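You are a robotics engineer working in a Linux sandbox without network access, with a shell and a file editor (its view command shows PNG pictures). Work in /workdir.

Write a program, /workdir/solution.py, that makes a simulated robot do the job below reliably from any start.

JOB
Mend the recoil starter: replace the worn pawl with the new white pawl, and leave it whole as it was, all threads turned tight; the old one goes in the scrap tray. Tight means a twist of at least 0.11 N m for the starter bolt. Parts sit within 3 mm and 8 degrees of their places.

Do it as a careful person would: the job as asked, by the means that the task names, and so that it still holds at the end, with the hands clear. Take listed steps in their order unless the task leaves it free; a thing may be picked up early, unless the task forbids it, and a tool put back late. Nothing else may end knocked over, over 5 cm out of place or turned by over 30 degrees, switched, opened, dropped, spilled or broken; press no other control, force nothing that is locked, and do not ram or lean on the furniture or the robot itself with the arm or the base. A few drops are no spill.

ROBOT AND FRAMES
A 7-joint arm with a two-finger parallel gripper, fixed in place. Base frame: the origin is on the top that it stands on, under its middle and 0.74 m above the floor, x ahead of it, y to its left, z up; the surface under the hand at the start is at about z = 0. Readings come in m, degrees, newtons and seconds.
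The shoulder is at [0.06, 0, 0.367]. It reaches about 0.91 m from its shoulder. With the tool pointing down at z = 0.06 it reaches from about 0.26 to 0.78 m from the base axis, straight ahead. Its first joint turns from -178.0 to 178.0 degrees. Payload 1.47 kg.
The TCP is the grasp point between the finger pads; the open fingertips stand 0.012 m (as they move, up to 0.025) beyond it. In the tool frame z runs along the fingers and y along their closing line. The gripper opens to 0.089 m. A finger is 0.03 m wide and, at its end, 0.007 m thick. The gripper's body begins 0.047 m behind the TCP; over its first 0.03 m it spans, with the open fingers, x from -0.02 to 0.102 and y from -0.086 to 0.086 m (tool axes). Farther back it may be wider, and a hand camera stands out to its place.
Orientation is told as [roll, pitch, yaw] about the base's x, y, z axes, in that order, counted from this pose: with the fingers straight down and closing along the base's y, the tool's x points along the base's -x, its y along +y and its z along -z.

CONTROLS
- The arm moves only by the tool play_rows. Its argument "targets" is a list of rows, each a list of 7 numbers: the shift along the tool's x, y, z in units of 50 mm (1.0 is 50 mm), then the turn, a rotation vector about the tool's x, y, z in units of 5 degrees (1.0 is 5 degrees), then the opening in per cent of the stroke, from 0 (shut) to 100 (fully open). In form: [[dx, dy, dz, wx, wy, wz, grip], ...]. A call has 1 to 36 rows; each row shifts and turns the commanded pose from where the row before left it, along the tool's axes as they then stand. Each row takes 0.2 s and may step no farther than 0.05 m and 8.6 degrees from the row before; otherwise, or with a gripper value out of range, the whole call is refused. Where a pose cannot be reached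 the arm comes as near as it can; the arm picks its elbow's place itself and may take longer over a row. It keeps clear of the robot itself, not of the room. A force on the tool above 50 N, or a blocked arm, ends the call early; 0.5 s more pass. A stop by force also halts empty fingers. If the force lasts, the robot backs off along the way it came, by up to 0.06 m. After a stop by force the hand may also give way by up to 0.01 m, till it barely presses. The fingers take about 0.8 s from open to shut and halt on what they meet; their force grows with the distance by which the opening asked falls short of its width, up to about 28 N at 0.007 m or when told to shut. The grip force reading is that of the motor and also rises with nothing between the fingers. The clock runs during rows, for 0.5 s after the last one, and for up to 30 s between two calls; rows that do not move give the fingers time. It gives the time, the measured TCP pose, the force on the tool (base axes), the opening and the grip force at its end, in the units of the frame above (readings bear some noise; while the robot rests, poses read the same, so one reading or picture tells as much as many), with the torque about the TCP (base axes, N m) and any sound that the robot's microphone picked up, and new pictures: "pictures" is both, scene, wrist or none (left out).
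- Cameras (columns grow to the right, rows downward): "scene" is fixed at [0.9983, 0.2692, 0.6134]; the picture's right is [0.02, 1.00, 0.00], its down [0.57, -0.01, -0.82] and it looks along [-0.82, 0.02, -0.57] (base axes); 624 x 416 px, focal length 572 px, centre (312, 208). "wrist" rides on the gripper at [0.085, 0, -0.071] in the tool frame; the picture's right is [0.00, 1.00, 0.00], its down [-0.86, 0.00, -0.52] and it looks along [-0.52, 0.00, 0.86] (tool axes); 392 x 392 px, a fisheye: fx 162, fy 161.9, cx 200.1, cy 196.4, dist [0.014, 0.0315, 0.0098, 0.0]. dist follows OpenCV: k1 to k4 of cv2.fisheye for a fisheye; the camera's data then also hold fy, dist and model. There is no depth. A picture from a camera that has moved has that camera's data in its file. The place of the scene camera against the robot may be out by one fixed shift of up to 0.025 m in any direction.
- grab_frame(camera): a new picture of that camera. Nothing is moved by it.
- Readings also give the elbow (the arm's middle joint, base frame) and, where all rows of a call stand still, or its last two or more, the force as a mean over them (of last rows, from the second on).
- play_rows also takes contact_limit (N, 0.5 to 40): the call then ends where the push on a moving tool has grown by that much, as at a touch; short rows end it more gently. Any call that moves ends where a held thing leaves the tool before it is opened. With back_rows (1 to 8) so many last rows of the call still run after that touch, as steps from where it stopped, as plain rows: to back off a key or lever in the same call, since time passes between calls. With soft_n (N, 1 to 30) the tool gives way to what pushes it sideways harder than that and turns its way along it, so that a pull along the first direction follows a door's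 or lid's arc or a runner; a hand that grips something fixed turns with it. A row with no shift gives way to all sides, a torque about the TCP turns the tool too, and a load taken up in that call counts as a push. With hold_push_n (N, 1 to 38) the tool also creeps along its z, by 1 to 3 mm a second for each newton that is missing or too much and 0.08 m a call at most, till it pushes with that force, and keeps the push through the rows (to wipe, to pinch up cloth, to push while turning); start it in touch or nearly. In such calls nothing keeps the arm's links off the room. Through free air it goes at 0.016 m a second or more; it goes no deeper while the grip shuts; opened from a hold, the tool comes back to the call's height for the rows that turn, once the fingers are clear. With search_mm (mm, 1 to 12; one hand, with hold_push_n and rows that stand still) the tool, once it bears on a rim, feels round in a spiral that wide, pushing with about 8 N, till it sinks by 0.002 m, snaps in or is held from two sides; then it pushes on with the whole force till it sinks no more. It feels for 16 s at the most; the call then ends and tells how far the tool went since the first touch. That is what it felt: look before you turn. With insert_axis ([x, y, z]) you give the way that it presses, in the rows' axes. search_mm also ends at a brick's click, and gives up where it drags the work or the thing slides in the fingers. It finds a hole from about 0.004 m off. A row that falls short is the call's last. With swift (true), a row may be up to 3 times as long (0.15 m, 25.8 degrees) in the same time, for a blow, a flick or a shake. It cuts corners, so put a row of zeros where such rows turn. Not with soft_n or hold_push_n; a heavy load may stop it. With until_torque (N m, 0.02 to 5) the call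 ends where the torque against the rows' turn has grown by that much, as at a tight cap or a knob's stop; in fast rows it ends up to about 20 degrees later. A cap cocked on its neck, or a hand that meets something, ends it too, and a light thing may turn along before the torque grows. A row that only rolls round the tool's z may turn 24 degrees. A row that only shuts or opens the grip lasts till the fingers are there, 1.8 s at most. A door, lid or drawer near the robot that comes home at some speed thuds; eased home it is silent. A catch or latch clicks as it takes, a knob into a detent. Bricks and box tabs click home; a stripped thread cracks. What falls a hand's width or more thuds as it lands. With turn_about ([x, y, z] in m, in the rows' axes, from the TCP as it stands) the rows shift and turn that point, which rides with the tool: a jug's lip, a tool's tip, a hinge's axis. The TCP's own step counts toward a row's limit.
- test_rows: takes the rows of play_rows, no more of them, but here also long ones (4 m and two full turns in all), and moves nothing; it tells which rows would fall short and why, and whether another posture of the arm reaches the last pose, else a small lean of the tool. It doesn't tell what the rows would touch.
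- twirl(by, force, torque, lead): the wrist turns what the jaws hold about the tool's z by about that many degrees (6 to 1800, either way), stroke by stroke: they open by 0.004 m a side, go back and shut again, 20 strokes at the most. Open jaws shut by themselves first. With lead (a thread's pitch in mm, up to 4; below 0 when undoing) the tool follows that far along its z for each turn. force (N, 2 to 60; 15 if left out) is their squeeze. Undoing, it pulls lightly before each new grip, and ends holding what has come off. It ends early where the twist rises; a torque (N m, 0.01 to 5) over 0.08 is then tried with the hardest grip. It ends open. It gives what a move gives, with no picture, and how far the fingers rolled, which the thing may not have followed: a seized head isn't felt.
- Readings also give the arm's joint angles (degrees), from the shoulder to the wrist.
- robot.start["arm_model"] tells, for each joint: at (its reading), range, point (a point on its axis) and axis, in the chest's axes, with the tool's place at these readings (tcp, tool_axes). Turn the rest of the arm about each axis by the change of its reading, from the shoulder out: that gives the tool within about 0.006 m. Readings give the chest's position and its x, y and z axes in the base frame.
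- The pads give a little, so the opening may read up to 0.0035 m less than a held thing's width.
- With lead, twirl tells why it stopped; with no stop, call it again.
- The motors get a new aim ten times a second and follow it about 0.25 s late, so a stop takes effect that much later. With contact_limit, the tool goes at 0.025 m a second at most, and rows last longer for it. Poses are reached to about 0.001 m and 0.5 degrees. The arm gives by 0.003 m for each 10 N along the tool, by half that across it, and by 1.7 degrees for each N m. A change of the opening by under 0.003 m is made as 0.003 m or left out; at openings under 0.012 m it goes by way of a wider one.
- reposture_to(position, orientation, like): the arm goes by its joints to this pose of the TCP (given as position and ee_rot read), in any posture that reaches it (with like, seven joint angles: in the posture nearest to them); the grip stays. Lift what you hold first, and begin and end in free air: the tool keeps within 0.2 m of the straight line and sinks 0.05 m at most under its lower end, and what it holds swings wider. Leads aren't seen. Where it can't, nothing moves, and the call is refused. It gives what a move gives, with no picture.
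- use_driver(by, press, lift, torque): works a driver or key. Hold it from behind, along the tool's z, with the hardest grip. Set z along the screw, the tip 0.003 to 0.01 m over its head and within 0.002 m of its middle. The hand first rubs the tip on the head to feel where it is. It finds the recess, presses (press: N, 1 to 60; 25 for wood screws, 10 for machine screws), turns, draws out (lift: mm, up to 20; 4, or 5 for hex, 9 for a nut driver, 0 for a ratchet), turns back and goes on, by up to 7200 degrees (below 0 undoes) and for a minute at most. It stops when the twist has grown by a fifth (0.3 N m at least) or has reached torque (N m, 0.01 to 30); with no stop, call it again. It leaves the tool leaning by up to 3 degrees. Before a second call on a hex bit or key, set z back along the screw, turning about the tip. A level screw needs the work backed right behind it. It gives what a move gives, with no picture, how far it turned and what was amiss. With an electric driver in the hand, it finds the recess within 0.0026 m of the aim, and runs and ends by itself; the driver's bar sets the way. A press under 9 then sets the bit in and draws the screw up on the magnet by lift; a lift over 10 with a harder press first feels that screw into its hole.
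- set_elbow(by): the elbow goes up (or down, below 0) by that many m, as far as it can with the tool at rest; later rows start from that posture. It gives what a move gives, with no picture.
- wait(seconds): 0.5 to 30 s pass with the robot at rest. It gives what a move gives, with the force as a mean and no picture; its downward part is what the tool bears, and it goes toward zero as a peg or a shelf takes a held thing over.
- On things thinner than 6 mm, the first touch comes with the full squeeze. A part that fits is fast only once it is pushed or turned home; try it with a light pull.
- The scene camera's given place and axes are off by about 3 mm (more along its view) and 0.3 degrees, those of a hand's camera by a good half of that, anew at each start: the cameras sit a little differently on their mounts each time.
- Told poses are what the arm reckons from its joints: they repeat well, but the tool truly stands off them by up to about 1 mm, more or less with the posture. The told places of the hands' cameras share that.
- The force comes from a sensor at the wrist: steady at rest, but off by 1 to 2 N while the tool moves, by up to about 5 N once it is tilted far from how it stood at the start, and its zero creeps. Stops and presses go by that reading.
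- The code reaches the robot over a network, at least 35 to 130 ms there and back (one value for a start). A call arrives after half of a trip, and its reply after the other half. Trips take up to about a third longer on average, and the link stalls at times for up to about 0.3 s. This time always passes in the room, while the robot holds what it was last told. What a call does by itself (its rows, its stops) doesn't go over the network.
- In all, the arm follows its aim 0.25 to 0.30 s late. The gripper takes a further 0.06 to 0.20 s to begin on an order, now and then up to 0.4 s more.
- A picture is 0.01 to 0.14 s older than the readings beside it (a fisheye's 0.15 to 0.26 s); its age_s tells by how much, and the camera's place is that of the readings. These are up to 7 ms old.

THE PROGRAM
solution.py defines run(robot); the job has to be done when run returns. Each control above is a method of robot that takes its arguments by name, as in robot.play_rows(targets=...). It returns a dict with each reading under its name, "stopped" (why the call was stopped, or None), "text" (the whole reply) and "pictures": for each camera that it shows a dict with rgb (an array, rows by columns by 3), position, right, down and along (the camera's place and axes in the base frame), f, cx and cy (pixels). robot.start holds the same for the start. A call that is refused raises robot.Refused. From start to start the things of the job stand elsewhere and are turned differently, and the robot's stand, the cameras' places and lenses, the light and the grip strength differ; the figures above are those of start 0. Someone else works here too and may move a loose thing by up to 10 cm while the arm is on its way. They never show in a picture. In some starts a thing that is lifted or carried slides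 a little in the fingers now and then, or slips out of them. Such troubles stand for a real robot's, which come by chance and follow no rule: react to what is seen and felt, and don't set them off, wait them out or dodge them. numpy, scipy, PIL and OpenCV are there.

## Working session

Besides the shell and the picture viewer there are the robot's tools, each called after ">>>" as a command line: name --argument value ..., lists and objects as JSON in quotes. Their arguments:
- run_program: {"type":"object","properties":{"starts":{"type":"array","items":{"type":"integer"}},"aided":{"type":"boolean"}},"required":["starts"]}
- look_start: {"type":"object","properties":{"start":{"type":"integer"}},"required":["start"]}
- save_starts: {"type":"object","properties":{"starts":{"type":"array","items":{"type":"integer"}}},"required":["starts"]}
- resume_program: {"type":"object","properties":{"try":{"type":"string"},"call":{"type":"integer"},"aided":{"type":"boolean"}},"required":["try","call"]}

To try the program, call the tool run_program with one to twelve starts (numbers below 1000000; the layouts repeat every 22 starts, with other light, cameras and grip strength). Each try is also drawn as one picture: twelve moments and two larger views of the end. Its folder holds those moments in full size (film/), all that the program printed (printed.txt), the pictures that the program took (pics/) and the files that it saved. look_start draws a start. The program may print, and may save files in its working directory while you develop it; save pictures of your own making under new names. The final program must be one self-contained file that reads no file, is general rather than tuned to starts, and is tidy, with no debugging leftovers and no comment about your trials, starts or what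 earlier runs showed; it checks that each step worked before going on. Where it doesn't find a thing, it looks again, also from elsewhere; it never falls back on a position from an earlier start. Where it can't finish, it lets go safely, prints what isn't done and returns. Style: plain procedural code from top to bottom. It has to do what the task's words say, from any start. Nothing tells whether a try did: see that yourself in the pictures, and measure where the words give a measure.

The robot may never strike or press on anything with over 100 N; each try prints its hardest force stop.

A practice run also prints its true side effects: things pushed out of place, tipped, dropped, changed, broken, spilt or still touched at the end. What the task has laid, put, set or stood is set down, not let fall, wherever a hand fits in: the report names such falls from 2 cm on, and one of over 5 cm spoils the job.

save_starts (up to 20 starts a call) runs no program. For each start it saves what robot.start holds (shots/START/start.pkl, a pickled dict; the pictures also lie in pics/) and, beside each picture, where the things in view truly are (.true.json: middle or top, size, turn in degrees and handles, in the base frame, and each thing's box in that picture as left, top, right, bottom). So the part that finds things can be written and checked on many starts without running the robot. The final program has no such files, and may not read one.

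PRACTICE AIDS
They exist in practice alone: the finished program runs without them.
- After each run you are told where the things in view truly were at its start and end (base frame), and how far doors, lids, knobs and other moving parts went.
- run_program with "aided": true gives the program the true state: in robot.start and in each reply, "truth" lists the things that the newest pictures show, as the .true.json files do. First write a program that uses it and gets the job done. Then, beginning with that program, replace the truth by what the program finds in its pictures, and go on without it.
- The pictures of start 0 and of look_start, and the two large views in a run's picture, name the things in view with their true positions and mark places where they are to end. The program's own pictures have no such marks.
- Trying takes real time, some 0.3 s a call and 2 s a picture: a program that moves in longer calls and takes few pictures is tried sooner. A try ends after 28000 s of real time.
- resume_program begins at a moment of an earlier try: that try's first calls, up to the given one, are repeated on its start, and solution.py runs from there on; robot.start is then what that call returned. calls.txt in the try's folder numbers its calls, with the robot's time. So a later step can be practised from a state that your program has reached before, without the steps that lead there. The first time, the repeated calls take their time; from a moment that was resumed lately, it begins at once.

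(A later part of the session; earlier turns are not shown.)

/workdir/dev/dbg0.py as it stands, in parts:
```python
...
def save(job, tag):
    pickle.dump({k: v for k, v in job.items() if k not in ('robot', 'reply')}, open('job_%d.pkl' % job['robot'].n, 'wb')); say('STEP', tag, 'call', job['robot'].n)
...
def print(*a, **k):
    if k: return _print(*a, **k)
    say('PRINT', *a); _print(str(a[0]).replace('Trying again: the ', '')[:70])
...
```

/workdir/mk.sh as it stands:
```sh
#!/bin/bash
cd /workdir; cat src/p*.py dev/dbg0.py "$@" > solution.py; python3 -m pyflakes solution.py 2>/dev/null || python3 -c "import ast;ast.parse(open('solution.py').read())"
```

```bash
cd /workdir && ./mk.sh dev/e0.py && ./ck; cat dev/e0.py; cat dev/dbg0.py | head -120; cat src/p5*.py src/p6*.py
```

```text
unused []
[ 0.666   0.1332  0.     -4.8117  0.    ] [0.6136 0.0322 0.099  3.3286 0.    ] 155
[(array([ 0.682, -0.01 ,  0.   ]), np.float64(74.0789253414494))] 0.2394545078277588
[  0.673   -0.0073   0.0251 344.1257   0.    ]
[  0.682   -0.01     0.026  344.0789   0.    ]
0.02955484390258789
[ 0.4823  0.15    0.0247 19.8537 -0.    ]
smoke ok



# ---- debug harness
import pickle, time, traceback
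np.set_printoptions(suppress=True, linewidth=200, precision=4)
LOG = open('log.txt', 'w'); TRUTH = []; JOB = []; DROP = {}
TRUE = {'pawl': 'white pawl', 'worn pawl': 'worn pawl', 'bolt': 'starter bolt', 'washer': 'brake washer', 'plate': 'guide plate'}
def say(*a): print(*a, file=LOG, flush=True)
def short(job, tag=''):
    r = job['reply']
    say('   ', tag, r['time'], r['position'], np.round(pose_now(job)[3:], 1), 'err', np.round((job['place'] - job['aim']) * 1000, 1), 'F', r['contact_force'], 'M', r['moment'][2], 'w', r['width'], 'q', np.round(r['joint angles']).astype(int).tolist(), (r['stopped'] or '')[:70])
def swept(m, a, b):
    P = []
    for t in np.linspace(0, 1, 11):
        p = np.array(m['tcp'], float); q = np.array(a) * (1 - t) + np.array(b) * t
        for j in range(6, -1, -1):
            p = m['point'][j] + Rotation.from_rotvec(np.array(m['axis'][j]) * (q[j] - m['at'][j]), degrees=True).apply(p - m['point'][j])
        P.append(p)
    P = (np.array(P) - P[-1]) * 1000
    return 'xy %.0f z %.0f..%.0f' % (np.hypot(*P[:, :2].T).max(), P[:, 2].min(), P[:, 2].max())
class Spy:
    def __init__(s, r):
        s.r = r; s.start = r.start; s.Refused = r.Refused; s.n = 0
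        s.rng = np.random.default_rng(int(r.start['pictures']['wrist']['rgb'].sum()) + DROP.get('seed', 0) if 'wrist' in r.start.get('pictures', {}) else 1)
    def __getattr__(s, k):
        def f(**kw):
            job = JOB[0]
            if k == 'play_rows' and job['held'] and DROP.get(job['held'][0], 0) > 0 and len(kw['targets']) > 3 and s.rng.random() < DROP['p']:
                DROP[job['held'][0]] -= 1; rows = kw['targets']; say('INJECT', job['held'][0])
                s.r.play_rows(**dict(kw, targets=rows[:s.rng.integers(1, len(rows))])); s.r.play_rows(targets=[[0, 0, -.08, 0, 0, 0, 0]])
                s.r.play_rows(targets=[[0] * 6 + [100 * (job['width'] + .02) / STROKE]]); s.r.wait(seconds=.5)
                s.n += 4; r = s.r.play_rows(targets=[[0] * 7])
                return dict(r, stopped='injected')
            r = getattr(s.r, k)(**kw); s.n += 1
            if k == 'reposture_to': say('REPOSTURE', np.round(job['reply']['joint angles']), np.round(r['joint angles']), r['stopped'], 'dev', swept(s.start['arm_model'], job['reply']['joint angles'], r['joint angles']))
            if k == 'grab_frame' and r.get('truth') and kw['camera'] == 'wrist':
                TRUTH[:] = r['truth']
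                if job['held']: say('    H', job['held'][0], held_pose(job), [(t['centre'], t['yaw'], t['tilt']) for t in TRUTH if t['name'] == TRUE[job['held'][0]]])
            return r
        return f
def tr(job, *names):
    for t in TRUTH:
        if any(n in t['name'] for n in names): say('    T', t['name'], t.get('centre'), t['yaw'], t.get('tilt'), t.get('foot_top_z'))
def brief(v):
    if isinstance(v, (str, int, bool, type(None))): return str(v)
    if isinstance(v, float): return '%.4f' % v
    if isinstance(v, np.ndarray): return str(v) if v.size < 12 else '..'
    if isinstance(v, tuple): return '(' + ', '.join(brief(x) for x in v) + ')'
    return getattr(v, '__name__', '.')
def trace(*names, state=False):
    def wrapit(name, fn):
        def g(*a, **k):
            if not state: say('#%d' % JOB[0]['robot'].n, name, *[brief(x) for x in a if not isinstance(x, dict)])
            try: r = fn(*a, **k)
            finally:
                if state: short(JOB[0], '#%d ' % JOB[0]['robot'].n + name + str(list(k.values()) or ''))
            if not state and r is not None: say('   =', name, brief(r))
            return r
        g.__name__ = name
        return g
    for n in names:
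        if n in globals(): globals()[n] = wrapit(n, globals()[n])
_begin, _attempt, _spot, _print, _run = begin, attempt, spot_fallen, print, run
def begin(robot):
    JOB[:] = [_begin(Spy(robot))]; return JOB[0]
def save(job, tag):
    pickle.dump({k: v for k, v in job.items() if k not in ('robot', 'reply')}, open('job_%d.pkl' % job['robot'].n, 'wb')); say('STEP', tag, 'call', job['robot'].n)
def attempt(job, part, step, *a):
    save(job, ' '.join([step.__name__, *a])); r = _attempt(job, part, step, *a); tr(job, 'recoil', TRUE.get(part, 'zzz')); return r
def spot_fallen(job, name, pictures, middle):
    pickle.dump((name, middle, pictures, list(TRUTH), dict({k: job[k] for k in ('things', 'bench', 'side', 'seated')}, grid=job['grid'][:2, :2].copy())), open('fall_%d.pkl' % job['robot'].n, 'wb'))
    tr(job, TRUE[name]); return _spot(job, name, pictures, middle)
def print(*a, **k):
    if k: return _print(*a, **k)
    say('PRINT', *a); _print(str(a[0]).replace('Trying again: the ', '')[:70])
def run(robot):
    try: _run(robot)
    except Exception as e: say(traceback.format_exc()); _print('CRASH', repr(e)[:100])
trace('play', 'set_opening', 'spin', state=True)
trace('find', 'recognise', 'first_look', 'choose_station', 'take', 'set_down', 'let_go', 'shut_on', 'fit_in', 'see_seated', 'hover', 'come_down', 'park', 'bear_down', 'touch_bolt', 'gather', 'locate', 'spot_fallen', 'free_hand', 'swing_home', 'nip_up')
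def resume(robot, path, call):
    job = begin(robot); now = dict(job)
    job.update(pickle.load(open('/workdir/' + path, 'rb')))
    job['robot'].n = call; job['reply'] = now['reply']
    return job


# ---------------------------------------------------------------- the bolt

def flats_heading(bolt, facing):
    """The heading nearest to `facing` at which the fingers meet two flats of the bolt."""
    return facing + wrap(bolt[3] + 30 - facing, 60)


def touch_bolt(job, facing):
    """The pose of the bolt in the post, its height felt with the shut fingers.  They end open, just over its head."""
    def bolt_by():
        return seat(job, "bolt") + [0, 0, 0, job["flats"], 0]

    set_opening(job, 0)
    heading = flats_heading(bolt_by(), bearing(bolt_by()[:3]) + facing)
    hover(job, "starter", lambda: raised(top_grip("bolt", bolt_by(), heading), 0.03))
    bolt = bolt_by()
    if not go(job, top_grip("bolt", bolt, heading), step=FEEL, contact_limit=3):
        raise Trouble("the bolt is not in the post")
    bolt[2] = max(bolt[2], job["place"][2] - tip_reach(0) - BOLT_HEAD)
    go(job, raised(pose_now(job), 0.005))
    set_opening(job, 0.028)
    return bolt


def regrip(job, bolt, facing):
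    """Let go of the bolt, roll the hand back for the next stroke and shut on the head again."""
    set_opening(job, 0.028)
    grip = top_grip("bolt", bolt, flats_heading(bolt, bearing(bolt[:3]) + facing))
    back = wrap(pose_now(job)[3] - bearing(bolt[:3])) - wrap(grip[3] - bearing(bolt[:3]))
    if abs(back) > 1:
        spin(job, back, pace=24)
    if abs(job["place"][2] - job["aim"][2]) > 0.0009:
        job["aim"] = at_height(job["aim"], job["place"][2])
    if np.linalg.norm(job["aim"] - grip[:3]) > 0.0005:
        go(job, grip, step=FEEL, contact_limit=4)
    set_opening(job, 0)
    if abs(job["width"] - BOLT_FLATS) > 0.003:
        raise Trouble("the bolt is not in the fingers")


def stroke(job, bolt, angle, **options):
    """Turn the held bolt clockwise, following its thread.  Updates `bolt`; returns why it stopped early, or None."""
    start, home = pose_now(job)[3], seat(job, "bolt")
    stopped = spin(job, angle, PITCH * angle / 360, **options)
    turned = angle / 2 + wrap(start - pose_now(job)[3] - angle / 2)
    bolt[2:4] = max(bolt[2] - PITCH * turned / 360, home[2]), pose_now(job)[3] + 30
    job["flats"] = bolt[3] - home[3]
    return stopped


def unscrew_bolt(job):
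    """Turn the bolt out, stroke by stroke, till a light pull meets no resistance."""
    bolt = touch_bolt(job, -SWING / 2)
    for count in range(18):
        regrip(job, bolt, -SWING / 2)
        if count == 0:
            bear_down(job, PRESS)
            stroke(job, bolt, -120, pace=6)
            bear_down(job, 0)
        elif stroke(job, bolt, -SWING, push=PRESS / 2):
            raise Trouble("the bolt does not turn")
        if bolt[2] > seat(job, "bolt")[2] + THREAD:
            bolt[2], grip = seat(job, "bolt")[2] + THREAD, pose_now(job)
            if not go(job, raised(grip, 0.005), step=0.0007, contact_limit=2.5) and job["force"][2] > -2:
                bolt[:3] = job["place"] - (GRIPS["bolt"][1] + tip_reach(BOLT_FLATS)) * UP
                shut_on(job, "bolt", bolt, BOLT_FLATS)
                lift(job, 0.015)
                return
            go(job, grip, step=0.0007)
    raise Trouble("the bolt does not come free")


def stand_bolt(job):
    """Stand the bolt in the hole of the block, out of the post or from wherever it fell."""
    def mouth_by(stance):
        return carrying(job, placed(things["block"], BLOCK_HOLE) + BOLT_SHANK * UP, *stance)

    things = job["things"]
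    if job["bolt stands"]:
        return
    if "bolt" in job["seated"]:
        unscrew_bolt(job)
    else:
        retake_bolt(job)
    if abs(upright_lean(job)) > 90:
        raise Trouble("the bolt is upside down")
    ways = stances(things["block"][:3], [upright_lean(job)])
    stance = ways[easiest(job, [raised(mouth_by(way), -HOLE_DEPTH) for way in ways], 0.03, ("block",))]
    hover(job, "block", lambda: raised(mouth_by(stance), 0.025))
    fit_in(job, mouth_by(stance), HOLE_DEPTH)
    let_go(job)
    job["bolt stands"] = True


def insert_bolt(job):
    """Take the bolt from the block and stand it in the post."""
    def bolt_by():
        return np.r_[placed(things["block"], BLOCK_HOLE) + (BOLT_SHANK - HOLE_DEPTH) * UP, heading + 30, 0]

    def mouth_by():
        return carrying(job, raised(things["starter"], POST_TOP + BOLT_SHANK), bearing(things["starter"][:3]) + SWING / 2)

    if "bolt" in job["seated"]:
        return
    stand_bolt(job)
    things = job["things"]
    grips = [top_grip("bolt", things["bolt"], things["bolt"][3] + angle) for angle in range(30, 360, 60)]
    heading = grips[easiest(job, grips, 0.03, ("block", "bolt"))][3]
    set_opening(job, 0.03)
    hover(job, "block", lambda: raised(top_grip("bolt", bolt_by(), heading), 0.04))
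    job["bolt stands"] = False
    take(job, "bolt", bolt_by(), top_grip("bolt", bolt_by(), heading), BOLT_FLATS)
    hover(job, "starter", lambda: raised(mouth_by(), 0.015))
    fit_in(job, mouth_by(), 0.013)
    let_go(job)
    job["flats"] = things.pop("bolt")[3] - things["starter"][3]
    job["seated"].add("bolt")


def nip_up(job, bolt, no_twist):
    """Turn the held bolt on in small steps, pushing so that the starter stays put.  Gives the most twist that lasted.

    It ends early where the corners of the head force the fingers apart.
    """
    twists, most = [0.0], 0.0
    while most < TWIST and len(twists) < 8 and job["width"] < BOLT_FLATS + 0.001:
        bear_down(job, PRESS)
        stroke(job, bolt, 4, pace=2)
        twists.append(job["reply"]["moment"][2] - no_twist)
        most = max(most, np.mean(twists[-2:]))
    lag = 30 - np.degrees(np.arccos(min(job["width"] / BOLT_FLATS * np.cos(np.radians(30)), 1)))
    stroke(job, bolt, -3, pace=2)
    bolt[3] += max(lag - 3, 0)
    bear_down(job, 0)
    return most


def tighten_bolt(job):
    """Turn the bolt in till it bears, nip it up, and feel that its head is down."""
    bolt = touch_bolt(job, SWING / 2)
    no_twist, twists = job["robot"].wait(seconds=1)["moment"][2], [0.0, 0.0]
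    for _ in range(20):
        regrip(job, bolt, SWING / 2)
        near = bolt[2] < seat(job, "bolt")[2] + 0.003
        if stroke(job, bolt, SWING, pace=8 if near else 15, push=PRESS / 2, until_torque=0.06):
            twists = sorted(twists + [nip_up(job, bolt, no_twist)])
        if twists[-1] >= TWIST or twists[-2] >= LEAST_TWIST:
            set_opening(job, 0.028)
            go(job, raised(pose_now(job), 0.025))
            if touch_bolt(job, 0)[2] > seat(job, "bolt")[2] + 0.0022:
                raise Trouble("the bolt is tight but stands too high")
            print(f"The bolt is tightened to {twists[-1]:.2f} N m.")
            return
    raise Trouble("the bolt does not come tight")


# ---------------------------------------------------------------- the washer and the plate

def take_off(job, name):
    """Lift the washer or the plate off the post and lay it on the bench."""
    def grip_by():
        home = seat(job, name)
        return top_grip(name, home, bearing(home) + wrap(home[3] - bearing(home), FACETS[name]))

    if name in job["seated"]:
        set_opening(job, GRIPS[name][0] + 0.014)
        hover(job, "starter", lambda: raised(grip_by(), 0.035))
        come_down(job, name, grip_by())
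        shut_on(job, name, seat(job, name), GRIPS[name][0])
        lift(job, POST_TOP - SEATS[name] + 0.006)
        park(job)


def see_seated(job, name):
    """Look whether the part that was just let go sits in its place.  Gives its pose."""
    picture = look_down_on(job, job["things"]["starter"], height=0.19)
    hover(job, "starter", lambda: pose_now(job))
    pose, share = fit_shape([picture], name, seat(job, name), FREE[name])
    if share < 0.75 * SURE[name][1] or not in_seat(job, name, pose):
        raise Trouble(f"the {name} does not sit in its place")
    job["things"].pop(name, None)
    job["seated"].add(name)
    return pose


def put_back(job, name):
    """Take the plate or the washer from the bench and lay it over the post, turned as it was."""
    def grip_by():
        return top_grip(name, things[name], heading)

    def mouth_by():
        return carrying(job, raised(things["starter"], POST_TOP), -job["turned"][name])

    if name in job["seated"]:
        return
    things, width = job["things"], GRIPS[name][0]
    ends = things["starter"][3] + np.arange(0, 360, FACETS[name])
    plans = [[top_grip(name, things[name], end + job["turned"][name]), raised(top_grip(name, seat(job, name), end), 0.03)]
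             for end in ends]
    heading = plans[easiest(job, plans, width + 0.014, (name,), abs(wrap(ends - bearing(things["starter"]))) / 60)][0][3]
    set_opening(job, width + 0.014)
    pose = hover(job, name, lambda: raised(grip_by(), 0.05))
    take(job, name, pose, grip_by(), width)
    hover(job, "starter", lambda: raised(mouth_by(), 0.02))
    fit_in(job, mouth_by(), POST_TOP - SEATS[name])
    let_go(job, 0.04)
    see_seated(job, name)


# ---------------------------------------------------------------- the pawls

def side_grip(pawl):
    """The grip on a pawl in the reel: by its sides near the tip, clear of the post."""
    return pose_for(placed(pawl, [-0.0003, 0.0135, -0.0027]), [0, 0, tip_reach(PAWL_WIDTH)],
                    bearing(pawl[:3]) + wrap(pawl[3] + 91.5 - bearing(pawl[:3]), 180))


def tell_worn(job):
    """See on which side of the reel the brown pawl sits."""
    picture = look_down_on(job, job["things"]["starter"], height=0.18)
    hover(job, "starter", lambda: pose_now(job))
    spots = np.array([placed(seat(job, name), [(0, y, PAWL_THICK / 2) for y in (-0.012, -0.006, 0, 0.006)])
                      for name in ("worn pawl", "good pawl")])
    brown = np.median(tinted(np.log(sample(picture, picture["rgb"], spots) + 8), "worn pawl"), 1)
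    if abs(brown[0] - brown[1]) < 0.25:
        raise Trouble("the worn pawl cannot be told from the good one")
    job["side"] += 180 * int(np.argmax(brown))


def scrap_pawl(job):
    """Draw the worn pawl out and set it down in the tray."""
    name, things = "worn pawl", job["things"]
    tray = find(job, "tray")
    if name in job["seated"]:
        set_opening(job, PAWL_WIDTH + 0.009)
        hover(job, "starter", lambda: raised(side_grip(seat(job, name)), 0.045))
        take(job, name, seat(job, name), side_grip(seat(job, name)), PAWL_WIDTH)
    elif not in_tray(job, things[name]):
        pick_up(job, name)
    if job["held"]:
        poses = np.array([carrying(job, at_height(tray, 0.02), *way) for way in stances(tray[:3], (0, 15, -15, 30, -30, 45))])
        set_down(job, poses[easiest(job, poses, job["width"] + 0.014, extra=abs(poses[:, 4]) / 30)])
        find(job, "tray")
        if not in_tray(job, things[name] * [1, 1, 0, 1, 1]):
            raise Trouble("the worn pawl is not in the tray")


def swing_home(job, name, pose):
    """Swing a pawl about its peg till it lies as it should."""
    off = wrap(seat(job, name)[3] - pose[3])
    if abs(off) > 4:
        grip, peg = side_grip(pose), placed(pose, PEG_END)
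        set_opening(job, PAWL_WIDTH + 0.009)
        travel(job, raised(grip, 0.035))
        come_down(job, name, grip)
        set_opening(job, 0)
        arc = [np.r_[peg + turn("z", part) @ (grip[:3] - peg), grip[3] + part, 0] for part in np.linspace(0, off, 5)]
        go(job, *arc, swing=3, contact_limit=3)
        set_opening(job, PAWL_WIDTH + 0.009)
        go(job, raised(pose_now(job), 0.04), step=0.01)
        if abs(wrap(seat(job, name)[3] - see_seated(job, name)[3])) > 6:
            raise Trouble(f"the {name} lies askew")


def fit_pawl(job):
    """Take the new pawl by its top and put its peg into the empty hole of the reel."""
    def mouth_by():
        home = seat(job, "pawl")
        return carrying(job, raised(home, -PEG_END[2] - PAWL_THICK / 2), home[3], LOW_LEAN - 90)

    if "pawl" not in job["seated"]:
        lay_pawl_ready(job)
        fetch(job, "pawl", flat_grip(job["things"]["pawl"]), PAWL_LENGTH)
        hover(job, "starter", lambda: raised(mouth_by(), 0.035))
        fit_in(job, mouth_by(), lowest_tip(mouth_by(), job["axes"], PAWL_LENGTH) - REEL_TOP)
        let_go(job, 0.04, 0.008)
    swing_home(job, "pawl", see_seated(job, "pawl"))


def cover_pawls(job):
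    """See that both white pawls lie as they should, then put the plate back over them."""
    if "plate" not in job["seated"]:
        for _ in range(2):
            job["side"] += 180
            swing_home(job, "pawl", see_seated(job, "pawl"))
        put_back(job, "plate")


# ---------------------------------------------------------------- the whole job

def gather(job, name):
    """Find a part that got away, and bring it to where the next try can take it."""
    set_opening(job, STROKE)
    pose = locate(job, name)
    job["seated"].discard(name)
    if np.linalg.norm(pose[:2] - job["things"]["starter"][:2]) < 1.5 * RIM_OUTER:
        hover(job, "starter", lambda: pose_now(job))
    aloft = pose[2] > LYING.get(name, 0) + 0.003 + 0.005 * (name in LYING) or in_tray(job, pose)
    room = np.linalg.norm(obstacles(job, (name,))[:, :2] - pose[:2], axis=1).min()
    awkward = name in FACETS and (room < 0.02 or not 0.22 < stretch(pose) < 0.69)
    if in_seat(job, name, pose):
        job["seated"].add(name)
        del job["things"][name]
        if "pawl" in name:
            swing_home(job, name, pose)
    elif name == "bolt" or (name == "worn pawl" and in_tray(job, pose)):
        return
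    elif aloft or awkward:
        pick_up(job, name)
        park(job)
    else:
        find(job, name)


def free_hand(job):
    """Set down whatever the fingers still hold, open them and rise clear."""
    if holding(job):
        try:
            lift(job, 0.02)
            park(job)
        except Trouble:
            if holding(job):
                feel_down(job, job["aim"][2])
    if job["held"]:
        part_with(job)
    if job["opening"] == 0:
        set_opening(job, job["width"] + 0.008)
    clear = raised(pose_now(job), np.clip(0.14 - job["aim"][2], 0, 0.06))
    try:
        go(job, clear, step=0.005, contact_limit=8)
    except Trouble:
        go(job, eased(clear), step=WARY, contact_limit=4)


def attempt(job, part, step, *arguments):
    """Do a step; when it goes wrong, free the hand, see to the part and try again.  True once it has worked."""
    for count in range(10):
        try:
            if count:
                free_hand(job)
                if part and (part not in job["seated"] or count % 2 == 0):
                    gather(job, part)
            step(job, *arguments)
            return True
        except (Trouble, job["robot"].Refused, ValueError) as trouble:
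            print(f"Trying again: {trouble}")
    return False


def run(robot):
    job = begin(robot)
    steps = [("find the things", None, survey),
             ("lay the new pawl ready", "pawl", lay_pawl_ready),
             ("take the bolt out", "bolt", stand_bolt),
             ("take the washer off", "washer", take_off, "washer"),
             ("take the plate off", "plate", take_off, "plate"),
             ("tell the pawls apart", None, tell_worn),
             ("scrap the worn pawl", "worn pawl", scrap_pawl),
             ("fit the new pawl", "pawl", fit_pawl),
             ("put the plate back", "plate", cover_pawls),
             ("put the washer back", "washer", put_back, "washer"),
             ("put the bolt in", "bolt", insert_bolt),
             ("tighten the bolt", None, tighten_bolt)]
    while steps and attempt(job, *steps[0][1:]):
        steps.pop(0)
    attempt(job, None, free_hand)
    print("Not done: " + ", ".join(step[0] for step in steps) if steps else "The starter is mended.")
```

>>> run_program --starts '[108]' --aided true

```text
start 108: the program ran to its end; ended at 804 s after 373 calls; force stops 0; side effects: none; picture: runs/058_start108/film.png
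truly, at the start (base frame, m): recoil starter middle [0.283, 0.202, 0.031], turned -34.0 degrees; white pawl middle [0.246, 0.213, 0.032], turned 146.0 degrees; white pawl middle [0.667, 0.177, 0.011], turned -110.0 degrees; guide plate middle [0.276, 0.207, 0.051], turned -34.0 degrees; brake washer middle [0.276, 0.207, 0.059], turned -34.0 degrees; starter bolt middle [0.276, 0.207, 0.057], turned -34.0 degrees; worn pawl middle [0.307, 0.2, 0.032], turned -34.0 degrees; scrap top [0.627, 0.297, 0.004], turned 8.0 degrees; pawl block middle [0.617, 0.154, 0.008], turned 8.0 degrees
truly, at the end (base frame, m): recoil starter middle [0.283, 0.201, 0.031], turned -36.0 degrees; white pawl middle [0.306, 0.199, 0.032], turned -35.0 degrees; guide plate middle [0.276, 0.206, 0.051], turned -36.0 degrees; brake washer middle [0.276, 0.206, 0.059], turned -38.0 degrees; starter bolt middle [0.276, 0.206, 0.057], turned 64.0 degrees; worn pawl middle [0.623, 0.311, 0.01], turned 22.0 degrees; scrap top [0.627, 0.297, 0.004], turned 8.0 degrees; starter leaflet middle [0.186, 0.461, 0.133], turned 12.0 degrees; pawl block middle [0.617, 0.155, 0.008], turned 8.0 degrees; scrap tray middle [0.627, 0.297, 0.015], turned 8.0 degrees; length of timber middle [-0.119, 0.35, 0.019], turned 95.0 degrees
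pawl slipped from the fingers
The bolt is tightened to 0.19 N m.
The starter is mended.
```

```bash
cd /workdir/runs/057_start108 && ls . film | head -40; cat printed.txt; ls pics | wc -l; wc -l calls.txt; head -5 calls.txt; grep -n -i "force\|stop" calls.txt | head
```

```text
.:
calls.txt
film
film.png
pics
printed.txt
solution.py

film:
00_0s.png
01_40s.png
02_79s.png
03_120s.png
04_179s.png
05_254s.png
06_379s.png
07_530s.png
08_745s.png
09_875s.png
10_1036s.png
11_1155s.png
Trying again: the bolt slipped from the fingers
Trying again: the bolt slipped from the fingers
Trying again: the worn pawl slipped from the fingers
Trying again: the worn pawl is not in the fingers
Trying again: the worn pawl is not in the fingers
Trying again: the worn pawl is not in the fingers
Trying again: the worn pawl is not in the fingers
Trying again: the fingers do not come down beside the worn pawl
Trying again: the worn pawl is not in the fingers
The bolt is tightened to 0.17 N m.
The starter is mended.
196
530 calls.txt
1 1.2 s play_rows
2 3.2 s play_rows
3 4.7 s set_elbow
4 4.8 s grab_frame
5 4.9 s grab_frame
```

```bash
cd /workdir && cat src/p1*.py
```

```text
class Trouble(Exception):
    """A step did not work out."""


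# ---------------------------------------------------------------- geometry

def wrap(angle, period=360.0):
    return (angle + period / 2) % period - period / 2


def turn(axis, angle):
    return Rotation.from_euler(axis, angle, degrees=True).as_matrix()


def toward(heading):
    a = np.radians(heading)
    return np.stack([np.cos(a), np.sin(a), 0 * a], -1)


def unit(v):
    return v / (np.linalg.norm(v, axis=-1, keepdims=True) + 1e-12)


def at_height(place, z):
    return np.array([place[0], place[1], z])


def bearing(place):
    """Direction of a place as seen from the arm's first joint."""
    place = np.asarray(place)
    return np.degrees(np.arctan2(place[..., 1] - SHOULDER[1], place[..., 0] - SHOULDER[0]))


def stretch(place):
    """Level distance of a place from the arm's first joint."""
    return np.linalg.norm(place[..., :2] - SHOULDER[:2], axis=-1)


def hand_axes(heading, lean):
    angles = np.stack(np.broadcast_arrays(heading, -np.asarray(lean), 180.0), -1)
    return turn("ZYX", angles)


def tip_reach(width):
    """How far the fingertips stand beyond the TCP at an opening."""
    return float(np.interp(width, [0, 0.008, 0.018, 0.031, 0.045, 0.067, 0.089],
                           [0.0245, 0.025, 0.0253, 0.0249, 0.0237, 0.0197, 0.0122]))


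def pose_for(place, point, heading, lean=0.0):
    """The pose that brings `point` (tool frame) to `place`."""
    return np.r_[np.asarray(place) - hand_axes(heading, lean) @ point, heading, lean]


def raised(pose, dz):
    return pose + [0, 0, dz, 0, 0]


# ---------------------------------------------------------------- reach and clearance

def postures(job, poses):
    """Best arm posture for each pose: joint angles, cost (inf if out of reach), wrist, elbow."""
    def angle(a, b, about):
        return np.degrees(np.arctan2(np.sum(np.cross(a, b) * about, -1), np.sum(a * b, -1)))

    poses = np.atleast_2d(poses)
    axes = hand_axes(poses[:, 3], poses[:, 4])
    q7 = np.tile(np.arange(-165.0, 166.0, 7.5), 2)
    branch = np.repeat([1.0, -1.0], len(q7) // 2)[:, None]
    z = axes[:, None, :, 2]
    x6 = np.einsum("nij,kj->nki", axes, toward(-q7))
    wrist = poses[:, None, :3] - WRIST_BACK * z - WRIST_SIDE * x6
    a6 = np.cross(x6, z)
    span = np.linalg.norm(wrist - SHOULDER, axis=-1, keepdims=True)
    out = (wrist - SHOULDER) / span
    upper, fore = np.hypot(*UPPER_ARM), np.hypot(*FOREARM)
    with np.errstate(invalid="ignore", divide="ignore"):
        along = (span ** 2 + upper ** 2 - fore ** 2) / (2 * span)
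        aside = np.sqrt(upper ** 2 - along ** 2)
        slope3 = np.arctan2(aside, along) + np.arctan2(UPPER_ARM[1], UPPER_ARM[0])
        slope5 = np.arctan2(-aside, span - along) - np.arctan2(FOREARM[1], FOREARM[0])
        share = np.sum(a6 * out, -1, keepdims=True)
        rest = unit(a6 - share * out)
        c = -share / np.tan(slope5) / np.sqrt(1 - share ** 2)
        side = c * rest + branch * np.sqrt(1 - c ** 2) * np.cross(out, rest)
        a3 = np.cos(slope3) * out + np.sin(slope3) * side
        a5 = np.cos(slope5) * out + np.sin(slope5) * side
        a4 = np.cross(side, out)
        a2 = unit(np.cross(UP, a3))
        a2 *= np.sign(np.sum(a2 * a4, -1, keepdims=True))
        q = np.stack([np.degrees(np.arctan2(-a2[..., 0], a2[..., 1])), angle(UP, a3, a2), angle(a2, a4, a3),
                      np.degrees(slope3 - slope5)[..., 0], angle(a4, a6, a5), angle(a5, z, a6),
                      np.broadcast_to(q7, span.shape[:2])], -1)
        elbow = SHOULDER + along * out + aside * side
        low, high = job["limits"].T
        margin = np.minimum(q - low, high - q)
        margin[..., 3] = np.minimum(margin[..., 3] + 6, q[..., 3] - 30)
        margin[..., 5] = np.minimum(margin[..., 5], q[..., 5] + 5)
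        cost = (np.sum((np.maximum(25 - margin, 0) / 20) ** 2, -1) + 3 * a4[..., 2] ** 2
                + 0.3 * (q[..., 6] / 150) ** 2 + 0.5 * (q[..., 4] / 90) ** 2
                + (np.maximum(FOLDED - span.min(1), 0) / 0.008) ** 2)
        good = (margin.min(-1) > 6) & (side[..., 2] > 0.4) & (abs(a4[..., 2]) < 0.6) & (q[..., 1] > -42)
    good &= (abs(wrap(poses[:, 3] - bearing(poses))) < 156)[:, None]
    cost = np.where(good, cost, np.inf)
    best = np.arange(len(poses)), np.argmin(cost, 1)
    return q[best], cost[best], wrist[best], elbow[best]


# ---------------------------------------------------------------- moving

def note(job, reply):
    job["reply"] = reply
    job["place"] = np.array(reply["position"], float)
    job["axes"] = turn("xyz", reply["ee_rot"]) @ np.diag([-1.0, 1.0, -1.0])
    job["force"] = reply["contact_force"] - job["no force"]
    job["width"] = reply["width"]
    return reply


def pose_now(job):
    """The pose that the arm was last told to hold."""
    axes = job["aim_axes"]
    heading = np.degrees(np.arctan2(axes[0, 1], -axes[1, 1]))
    return np.r_[job["aim"], heading, np.degrees(np.arctan2(axes[2, 0], -axes[2, 2]))]


def holding(job):
    """Whether the fingers still stand as wide as the thing that they took."""
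    return bool(job["held"]) and job["width"] > job["held width"] - 0.004


def play(job, poses, **options):
    """One row for each pose.  Returns why the arm stopped early, or None."""
    level_hand(job)
    for first in range(0, len(poses), 36):
        part = np.array(poses[first:first + 36])
        places = np.vstack([job["aim"], part[:, :3]])
        axes = np.concatenate([job["aim_axes"][None], hand_axes(part[:, 3], part[:, 4])])
        back = axes[:-1].transpose(0, 2, 1)
        shifts = np.einsum("nij,nj->ni", back, np.diff(places, axis=0))
        turns = Rotation.from_matrix(back @ axes[1:]).as_rotvec(degrees=True)
        rows = np.c_[shifts / 0.05, turns / 5, np.full(len(part), 100 * job["opening"] / STROKE)]
        stopped = note(job, job["robot"].play_rows(targets=np.round(rows, 6).tolist(), **options))["stopped"]
        track_aim(job, places, axes, stopped)
        if job["held"] and not holding(job):
            raise Trouble(f"the {job['held'][0]} slipped from the fingers")
        if stopped:
            return stopped
        if np.linalg.norm(job["aim"] - places[-1]) > 0.01 or abs(job["axes"] - axes[-1]).max() > 0.06:
            raise Trouble("a place is out of reach")
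    return None


def level_hand(job):
    """Take out the sideways tilt that an arm at the end of its reach may be left with."""
    axes = hand_axes(*pose_now(job)[3:])
    tilt = Rotation.from_matrix(job["aim_axes"].T @ axes).as_rotvec(degrees=True)
    if np.linalg.norm(tilt) > 2:
        count = int(np.linalg.norm(tilt) / 8) + 1
        row = [0, 0, 0, *(tilt / count / 5).tolist(), 100 * job["opening"] / STROKE]
        note(job, job["robot"].play_rows(targets=[row] * count))
        job["aim_axes"] = axes


def track_aim(job, places, axes, stopped):
    """Follow the commanded pose: readings scatter around it, so they only nudge the estimate."""
    seen = job["place"] - job["axes"] @ (GIVE * (job["force"] @ job["axes"]))
    aim, aim_axes = places[-1], axes[-1]
    if stopped:
        share = np.linspace(0, 1, 100)[:, None, None]
        way = (places[:-1] + share * np.diff(places, axis=0)).reshape(-1, 3)
        aim = way[np.argmin(np.linalg.norm(way - seen, axis=1))]
    moved = np.ptp(places, axis=0).max() > 0.001
    job["aim"] = aim + (seen - aim) * np.where(abs(seen - aim) > 0.0018, 1.0, 0.15 * moved)
    off = Rotation.from_matrix(aim_axes.T @ job["axes"]).as_rotvec(degrees=True)
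    turned = abs(axes - axes[0]).max() > 0.05
    off *= np.where(abs(off) > 1.2, 1.0, 0.15 * turned)
    job["aim_axes"] = aim_axes @ Rotation.from_rotvec(off, degrees=True).as_matrix()


def leg(start, end, step, swing):
    """Poses from start to end; long legs curve around the robot, and the wrist stays in range."""
    end = np.array(end, float)
    a, b = bearing(start), bearing(end)
    end[3] = start[3] + wrap(end[3] - start[3])
    if abs(end[3] - start[3] - (b - a)) > 20:
        end[3] = start[3] + (b - a) + wrap(end[3] - b) - wrap(start[3] - a)
    near, far = stretch(start), stretch(end)
    length = np.linalg.norm([far - near, np.radians(b - a) * max(near, far), end[2] - start[2]])
    count = int(np.ceil(max(length / step, np.hypot(*(end - start)[3:]) / swing, 1)))
    share = np.arange(1, count + 1) / count
    poses = start + share[:, None] * (end - start)
    if length > 0.06:
        poses[:, :2] = SHOULDER[:2] + (near + share * (far - near))[:, None] * toward(a + share * (b - a))[:, :2]
    return list(poses)


def go(job, *stations, step=0.03, swing=8.0, rest=0, **options):
    poses = [pose_now(job)]
    for station in stations:
        poses += leg(poses[-1], station, step, swing)
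    return play(job, poses[1:] + poses[-1:] * rest, **options)


def feel_down(job, depth):
    """Sink by up to `depth`.  True if something was met."""
    stopped = go(job, raised(pose_now(job), -depth), step=FEEL, contact_limit=3)
    if stopped and "blocked" in stopped:
        raise Trouble("the arm cannot come down here")
    return bool(stopped)


def set_opening(job, width):
    job["opening"] = min(width, STROKE)
    note(job, job["robot"].play_rows(targets=[[0, 0, 0, 0, 0, 0, 100 * job["opening"] / STROKE]]))


def spin(job, angle, sink=0.0, pace=20.0, push=0.0, **options):
    """Roll the upright hand clockwise, sinking a little and pushing lightly.  Returns why it stopped early, or None."""
    count, grip = int(np.ceil(abs(angle) / pace)), 100 * job["opening"] / STROKE
    rows = [[0, 0, sink / count / 0.05, 0, 0, angle / count / 5, grip]] * count
    if push:
        down, up = ([[0, 0, sign * push * GIVE[2] / 3 / 0.05, 0, 0, 0, grip]] * 3 for sign in (1, -1))
        rows = down + rows + up
    stopped = note(job, job["robot"].play_rows(targets=rows, **options))["stopped"]
    job["aim"] = job["place"] if stopped else job["aim"] - sink * UP
    if stopped:
        turned = Rotation.from_matrix(job["aim_axes"].T @ job["axes"]).as_rotvec(degrees=True)[2]
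        angle = angle / 2 + wrap(turned - angle / 2)
    job["aim_axes"] = job["aim_axes"] @ turn("z", angle)
    return stopped


def bear_down(job, push):
    """Shift the aim slowly till the hand pushes down with about that force."""
    for _ in range(3):
        missing = push - job["force"][2]
        if abs(missing) > 2.5:
            go(job, raised(pose_now(job), -GIVE[2] * missing), step=0.0004 if missing > 0 else 0.001, rest=3)


def reposture(job, pose, angles):
    """Go to a pose by the joints, in the posture nearest to those angles, if the arm can."""
    axes = hand_axes(*pose[3:])
    orientation = Rotation.from_matrix(axes @ np.diag([-1.0, 1.0, -1.0])).as_euler("xyz", degrees=True)
    try:
        note(job, job["robot"].reposture_to(position=pose[:3].tolist(), orientation=orientation.tolist(), like=angles.tolist()))
    except job["robot"].Refused:
        return
    track_aim(job, pose[None, :3], axes[None], None)


def square_up(job):
    """The arm lets its elbow sink and, when folded, its shoulder twist toward the wrist.  Undo both, the tool at rest."""
    _, cost, _, elbow = postures(job, pose_now(job))
    missing = elbow[0, 2] - job["reply"]["elbow"][2]
    if np.isfinite(cost[0]) and missing > 0.025:
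        note(job, job["robot"].set_elbow(by=float(missing)))
    angles, most = np.array(job["reply"]["joint angles"]), 80
    while angles[3] > 155 and 25 < abs(angles[2]) <= most:
        reposture(job, pose_now(job), angles + np.sign(angles[2]) * np.array([25, 0, -25, 0, 0, 0, 0]))
        angles, most = np.array(job["reply"]["joint angles"]), abs(angles[2]) - 5


def begin(robot):
    job = {"robot": robot, "opening": STROKE, "mount": np.zeros(6), "things": {}, "held": None,
           "no force": np.zeros(3), "tried": [], "side": 0, "bolt stands": False, "flats": 0.0, "turned": {},
           "stations": [], "last seen": {}, "view turn": 0, "strictness": 0.8,
           "seated": {"bolt", "washer", "plate", "worn pawl", "good pawl"},
           "limits": np.array(robot.start["arm_model"]["range"]),
           "fixed": np.vstack([edge_points(STAND, 0.02)] + [disc(0.03, z, at=STAND_POST)[::4] for z in (0.2, 0.3, 0.4)])}
    note(job, robot.start)
    job["aim"], job["aim_axes"] = job["place"], job["axes"]
    return job
```

```bash
cd /workdir/runs/057_start108 && ls pics | tr '\n' ' ' | sed 's/[0-9]*_[a-z]*.json//g'; echo; grep -n grab_frame calls.txt | awk '{printf "%s@%s ", $1,$2}' | sed 's/[0-9]*://g'; cat pics/$(ls pics | grep json | sed -n 50p)
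```

```text
 000_scene.png  000_wrist.png  004_scene.png  005_wrist.png  008_wrist.png  010_wrist.png  012_wrist.png  016_wrist.png  018_wrist.png  020_wrist.png  024_wrist.png  026_wrist.png  028_wrist.png  032_wrist.png  034_wrist.png  036_wrist.png  040_wrist.png  044_wrist.png  047_wrist.png  050_wrist.png  052_scene.png  056_wrist.png  058_wrist.png  079_wrist.png  095_wrist.png  099_wrist.png  168_wrist.png  170_wrist.png  172_wrist.png  186_wrist.png  188_wrist.png  190_wrist.png  203_wrist.png  211_wrist.png  213_wrist.png  215_wrist.png  224_wrist.png  226_wrist.png  229_wrist.png  239_wrist.png  251_wrist.png  262_wrist.png  264_wrist.png  266_wrist.png  270_wrist.png  280_wrist.png  282_wrist.png  284_wrist.png  286_wrist.png  288_wrist.png  290_wrist.png  293_wrist.png  303_wrist.png  305_wrist.png  307_wrist.png  310_wrist.png  321_wrist.png  323_wrist.png  325_wrist.png  328_wrist.png  338_wrist.png  340_wrist.png  342_wrist.png  345_wrist.png  356_wrist.png  358_wrist.png  360_wrist.png  362_wrist.png  371_wrist.png  373_wrist.png  375_wrist.png  377_wrist.png  388_wrist.png  390_wrist.png  392_wrist.png  394_wrist.png  408_wrist.png  422_wrist.png  426_wrist.png  437_wrist.png  443_wrist.png  445_wrist.png  447_wrist.png  450_wrist.png  452_wrist.png  454_wrist.png  458_wrist.png  463_wrist.png  471_wrist.png  473_wrist.png  477_wrist.png  484_wrist.png  490_wrist.png  492_wrist.png  496_wrist.png  504_wrist.png  512_wrist.png  579_wrist.png 
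4@4.8 5@4.9 7@11.9 9@13.6 11@15.6 14@20.7 16@22.4 18@24.3 21@29.1 23@30.9 25@32.8 27@40.4 29@42.1 31@44.1 34@49.8 37@54.7 39@58.9 42@63.9 43@69.0 46@80.0 48@82.1 63@120.0 76@150.3 79@158.4 138@285.8 140@287.8 142@289.8 154@336.6 156@338.6 158@340.8 169@388.9 176@402.4 178@404.4 180@406.4 188@439.0 190@441.5 193@445.0 202@462.0 213@485.3 223@509.2 225@510.4 227@515.0 231@521.7 240@537.9 242@539.9 244@541.9 246@551.1 248@553.1 250@555.3 252@563.1 262@585.7 264@587.9 266@589.9 268@598.7 279@625.7 281@627.9 283@629.9 285@637.2 295@659.8 297@661.8 299@663.8 301@671.0 312@693.6 314@695.6 316@697.8 318@705.3 326@720.9 328@722.9 330@725.1 332@732.7 342@751.8 344@754.2 346@756.4 348@764.8 361@791.3 375@826.2 378@832.1 389@860.6 395@871.1 397@872.3 399@874.1 401@875.2 403@877.0 405@878.2 409@886.2 414@896.3 422@911.3 424@912.5 428@920.5 434@935.4 440@945.3 442@946.5 446@954.5 454@969.9 461@980.5 526@1145.8 {"position": [0.37, 0.1683, 0.1994], "right": [0.9729, 0.2314, -0.0053], "down": [0.2009, -0.8327, 0.5159], "along": [0.115, -0.503, -0.8566], "f": 162.0, "cx": 200.1, "cy": 196.4, "fy": 161.9, "dist": [0.014, 0.0315, 0.0098, 0.0], "model": "fisheye", "age_s": 0.179}
```

```bash
cd /workdir/runs/057_start108 && python3 -c "
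from PIL import Image, ImageDraw
n=[270,280,286,288,290,293,303,310,328,345,362,377,394,408]
W=392
im=Image.new('RGB',(W*5,W*3))
for i,k in enumerate(n):
    a=Image.open('pics/%03d_wrist.png'%k).convert('RGB'); ImageDraw.Draw(a).text((5,5),str(k),fill=(255,255,0)); im.paste(a,((i%5)*W,(i//5)*W))
im.save('/tmp/m108.png')
"
```

```text
(no output)
```

View /tmp/m108.png

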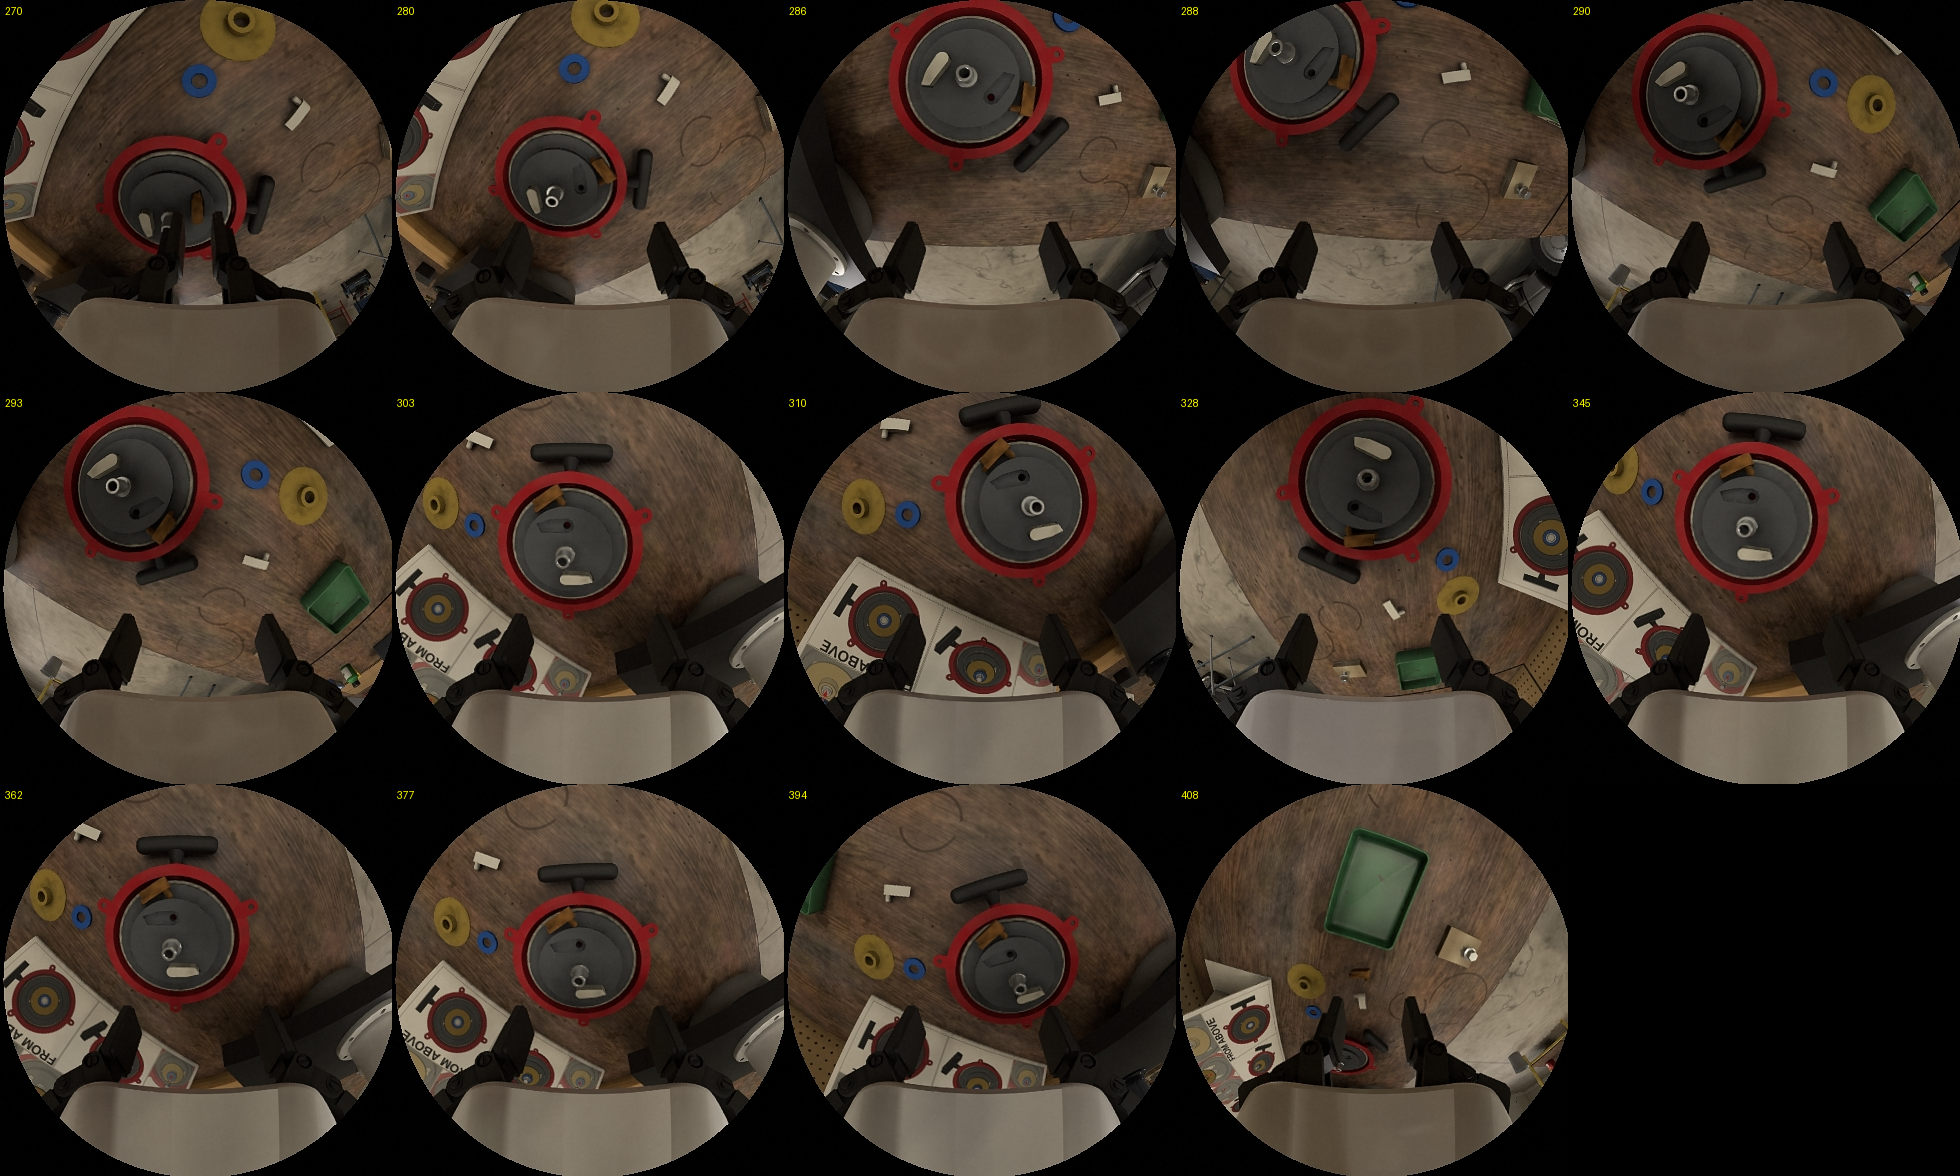

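```bash
cd /workdir && sed -n '250,362p' runs/057_start108/calls.txt | awk '{printf "%s:%s:%s  ", $1,$2,substr($4,1,4)}'; cat > solution.py <<'E'
def run(robot):
    s = robot.start
    print({k: s.get(k) for k in ('time', 'position', 'ee_rot', 'width', 'contact_force', 'stopped')})
    r = robot.grab_frame(camera='wrist')
    for t in r.get('truth') or []:
        if 'worn' in t['name']: print(t)
E
```

```text
250:555.3:grab  251:563.0:play  252:563.1:grab  253:564.4:play  254:570.1:play  255:571.7:play  256:574.8:play  257:576.5:play  258:578.0:play  259:581.0:play  260:582.5:play  261:585.6:play  262:585.7:grab  263:587.8:play  264:587.9:grab  265:589.8:play  266:589.9:grab  267:598.6:play  268:598.7:grab  269:600.2:play  270:608.1:play  271:609.5:play  272:611.1:play  273:614.2:play  274:616.0:play  275:617.4:play  276:620.5:play  277:621.9:play  278:625.6:play  279:625.7:grab  280:627.8:play  281:627.9:grab  282:629.8:play  283:629.9:grab  284:637.2:play  285:637.2:grab  286:638.8:play  287:645.0:play  288:646.8:play  289:649.9:play  290:651.3:play  291:653.0:play  292:656.0:play  293:657.5:play  294:659.7:play  295:659.8:grab  296:661.7:play  297:661.8:grab  298:663.7:play  299:663.8:grab  300:670.9:play  301:671.0:grab  302:672.5:play  303:676.5:play  304:678.1:play  305:681.1:play  306:682.9:play  307:684.8:play  308:687.8:play  309:689.3:play  310:692.2:play  311:693.5:repo  312:693.6:grab  313:695.5:play  314:695.6:grab  315:697.7:play  316:697.8:grab  317:705.2:play  318:705.3:grab  319:706.8:play  320:709.2:play  321:711.1:play  322:714.2:play  323:717.3:play  324:718.7:play  325:720.8:play  326:720.9:grab  327:722.8:play  328:722.9:grab  329:725.0:play  330:725.1:grab  331:732.6:play  332:732.7:grab  333:734.3:play  334:737.5:play  335:739.1:play  336:742.2:play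  337:743.4:play  338:744.9:play  339:747.9:play  340:749.4:play  341:751.7:play  342:751.8:grab  343:754.1:play  344:754.2:grab  345:756.3:play  346:756.4:grab  347:764.7:play  348:764.8:grab  349:766.1:play  350:769.0:play  351:770.8:play  352:774.0:play  353:775.4:play  354:776.7:play  355:779.9:play  356:782.5:play  357:786.2:play  358:787.3:play  359:788.5:play  360:791.2:play  361:791.3:grab  362:792.8:play  
```

>>> resume_program --try "057_start108" --call 257 --aided true

```text
start 108: the program ran to its end; ended at 577 s after 1 calls; force stops 1, the hardest at 50 N; side effects: st housing is still touched; st worn is still touched; picture: runs/059_start108/film.png
truly, at the start (base frame, m): recoil starter middle [0.283, 0.202, 0.031], turned -34.0 degrees; white pawl middle [0.246, 0.213, 0.032], turned 146.0 degrees; white pawl middle [0.667, 0.177, 0.011], turned -110.0 degrees; guide plate middle [0.276, 0.207, 0.051], turned -34.0 degrees; brake washer middle [0.276, 0.207, 0.059], turned -34.0 degrees; starter bolt middle [0.276, 0.207, 0.057], turned -34.0 degrees; worn pawl middle [0.307, 0.2, 0.032], turned -34.0 degrees; scrap top [0.627, 0.297, 0.004], turned 8.0 degrees; pawl block middle [0.617, 0.154, 0.008], turned 8.0 degrees
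truly, at the end (base frame, m): recoil starter middle [0.283, 0.203, 0.031], turned -32.0 degrees; white pawl middle [0.246, 0.212, 0.032], turned 148.0 degrees; white pawl middle [0.449, 0.235, 0.006], turned -151.0 degrees; guide plate middle [0.437, 0.34, 0.007], turned -48.0 degrees; brake washer middle [0.373, 0.307, 0.003], turned -45.0 degrees; starter bolt middle [0.623, 0.128, 0.022], turned 165.0 degrees; worn pawl middle [0.332, 0.197, 0.033], turned -96.0 degrees; scrap top [0.627, 0.297, 0.004], turned 8.0 degrees; pawl block middle [0.62, 0.14, 0.008], turned 11.0 degrees; starter leaflet middle [0.186, 0.461, 0.133], turned 12.0 degrees; scrap tray middle [0.627, 0.297, 0.015], turned 8.0 degrees
{'time': 576.5, 'position': [0.337, 0.1961, 0.0578], 'ee_rot': [-0.3, -15.1, -178.6], 'width': 0.0324, 'contact_force': [0.3, -1.2, 3.9], 'stopped': None}
{'name': 'worn pawl', 'centre': [0.332, 0.197, 0.033], 'size': [0.012, 0.036, 0.022], 'yaw': -96.0, 'tilt': 92, 'foot_top_z': [0.021, 0.044]}
```

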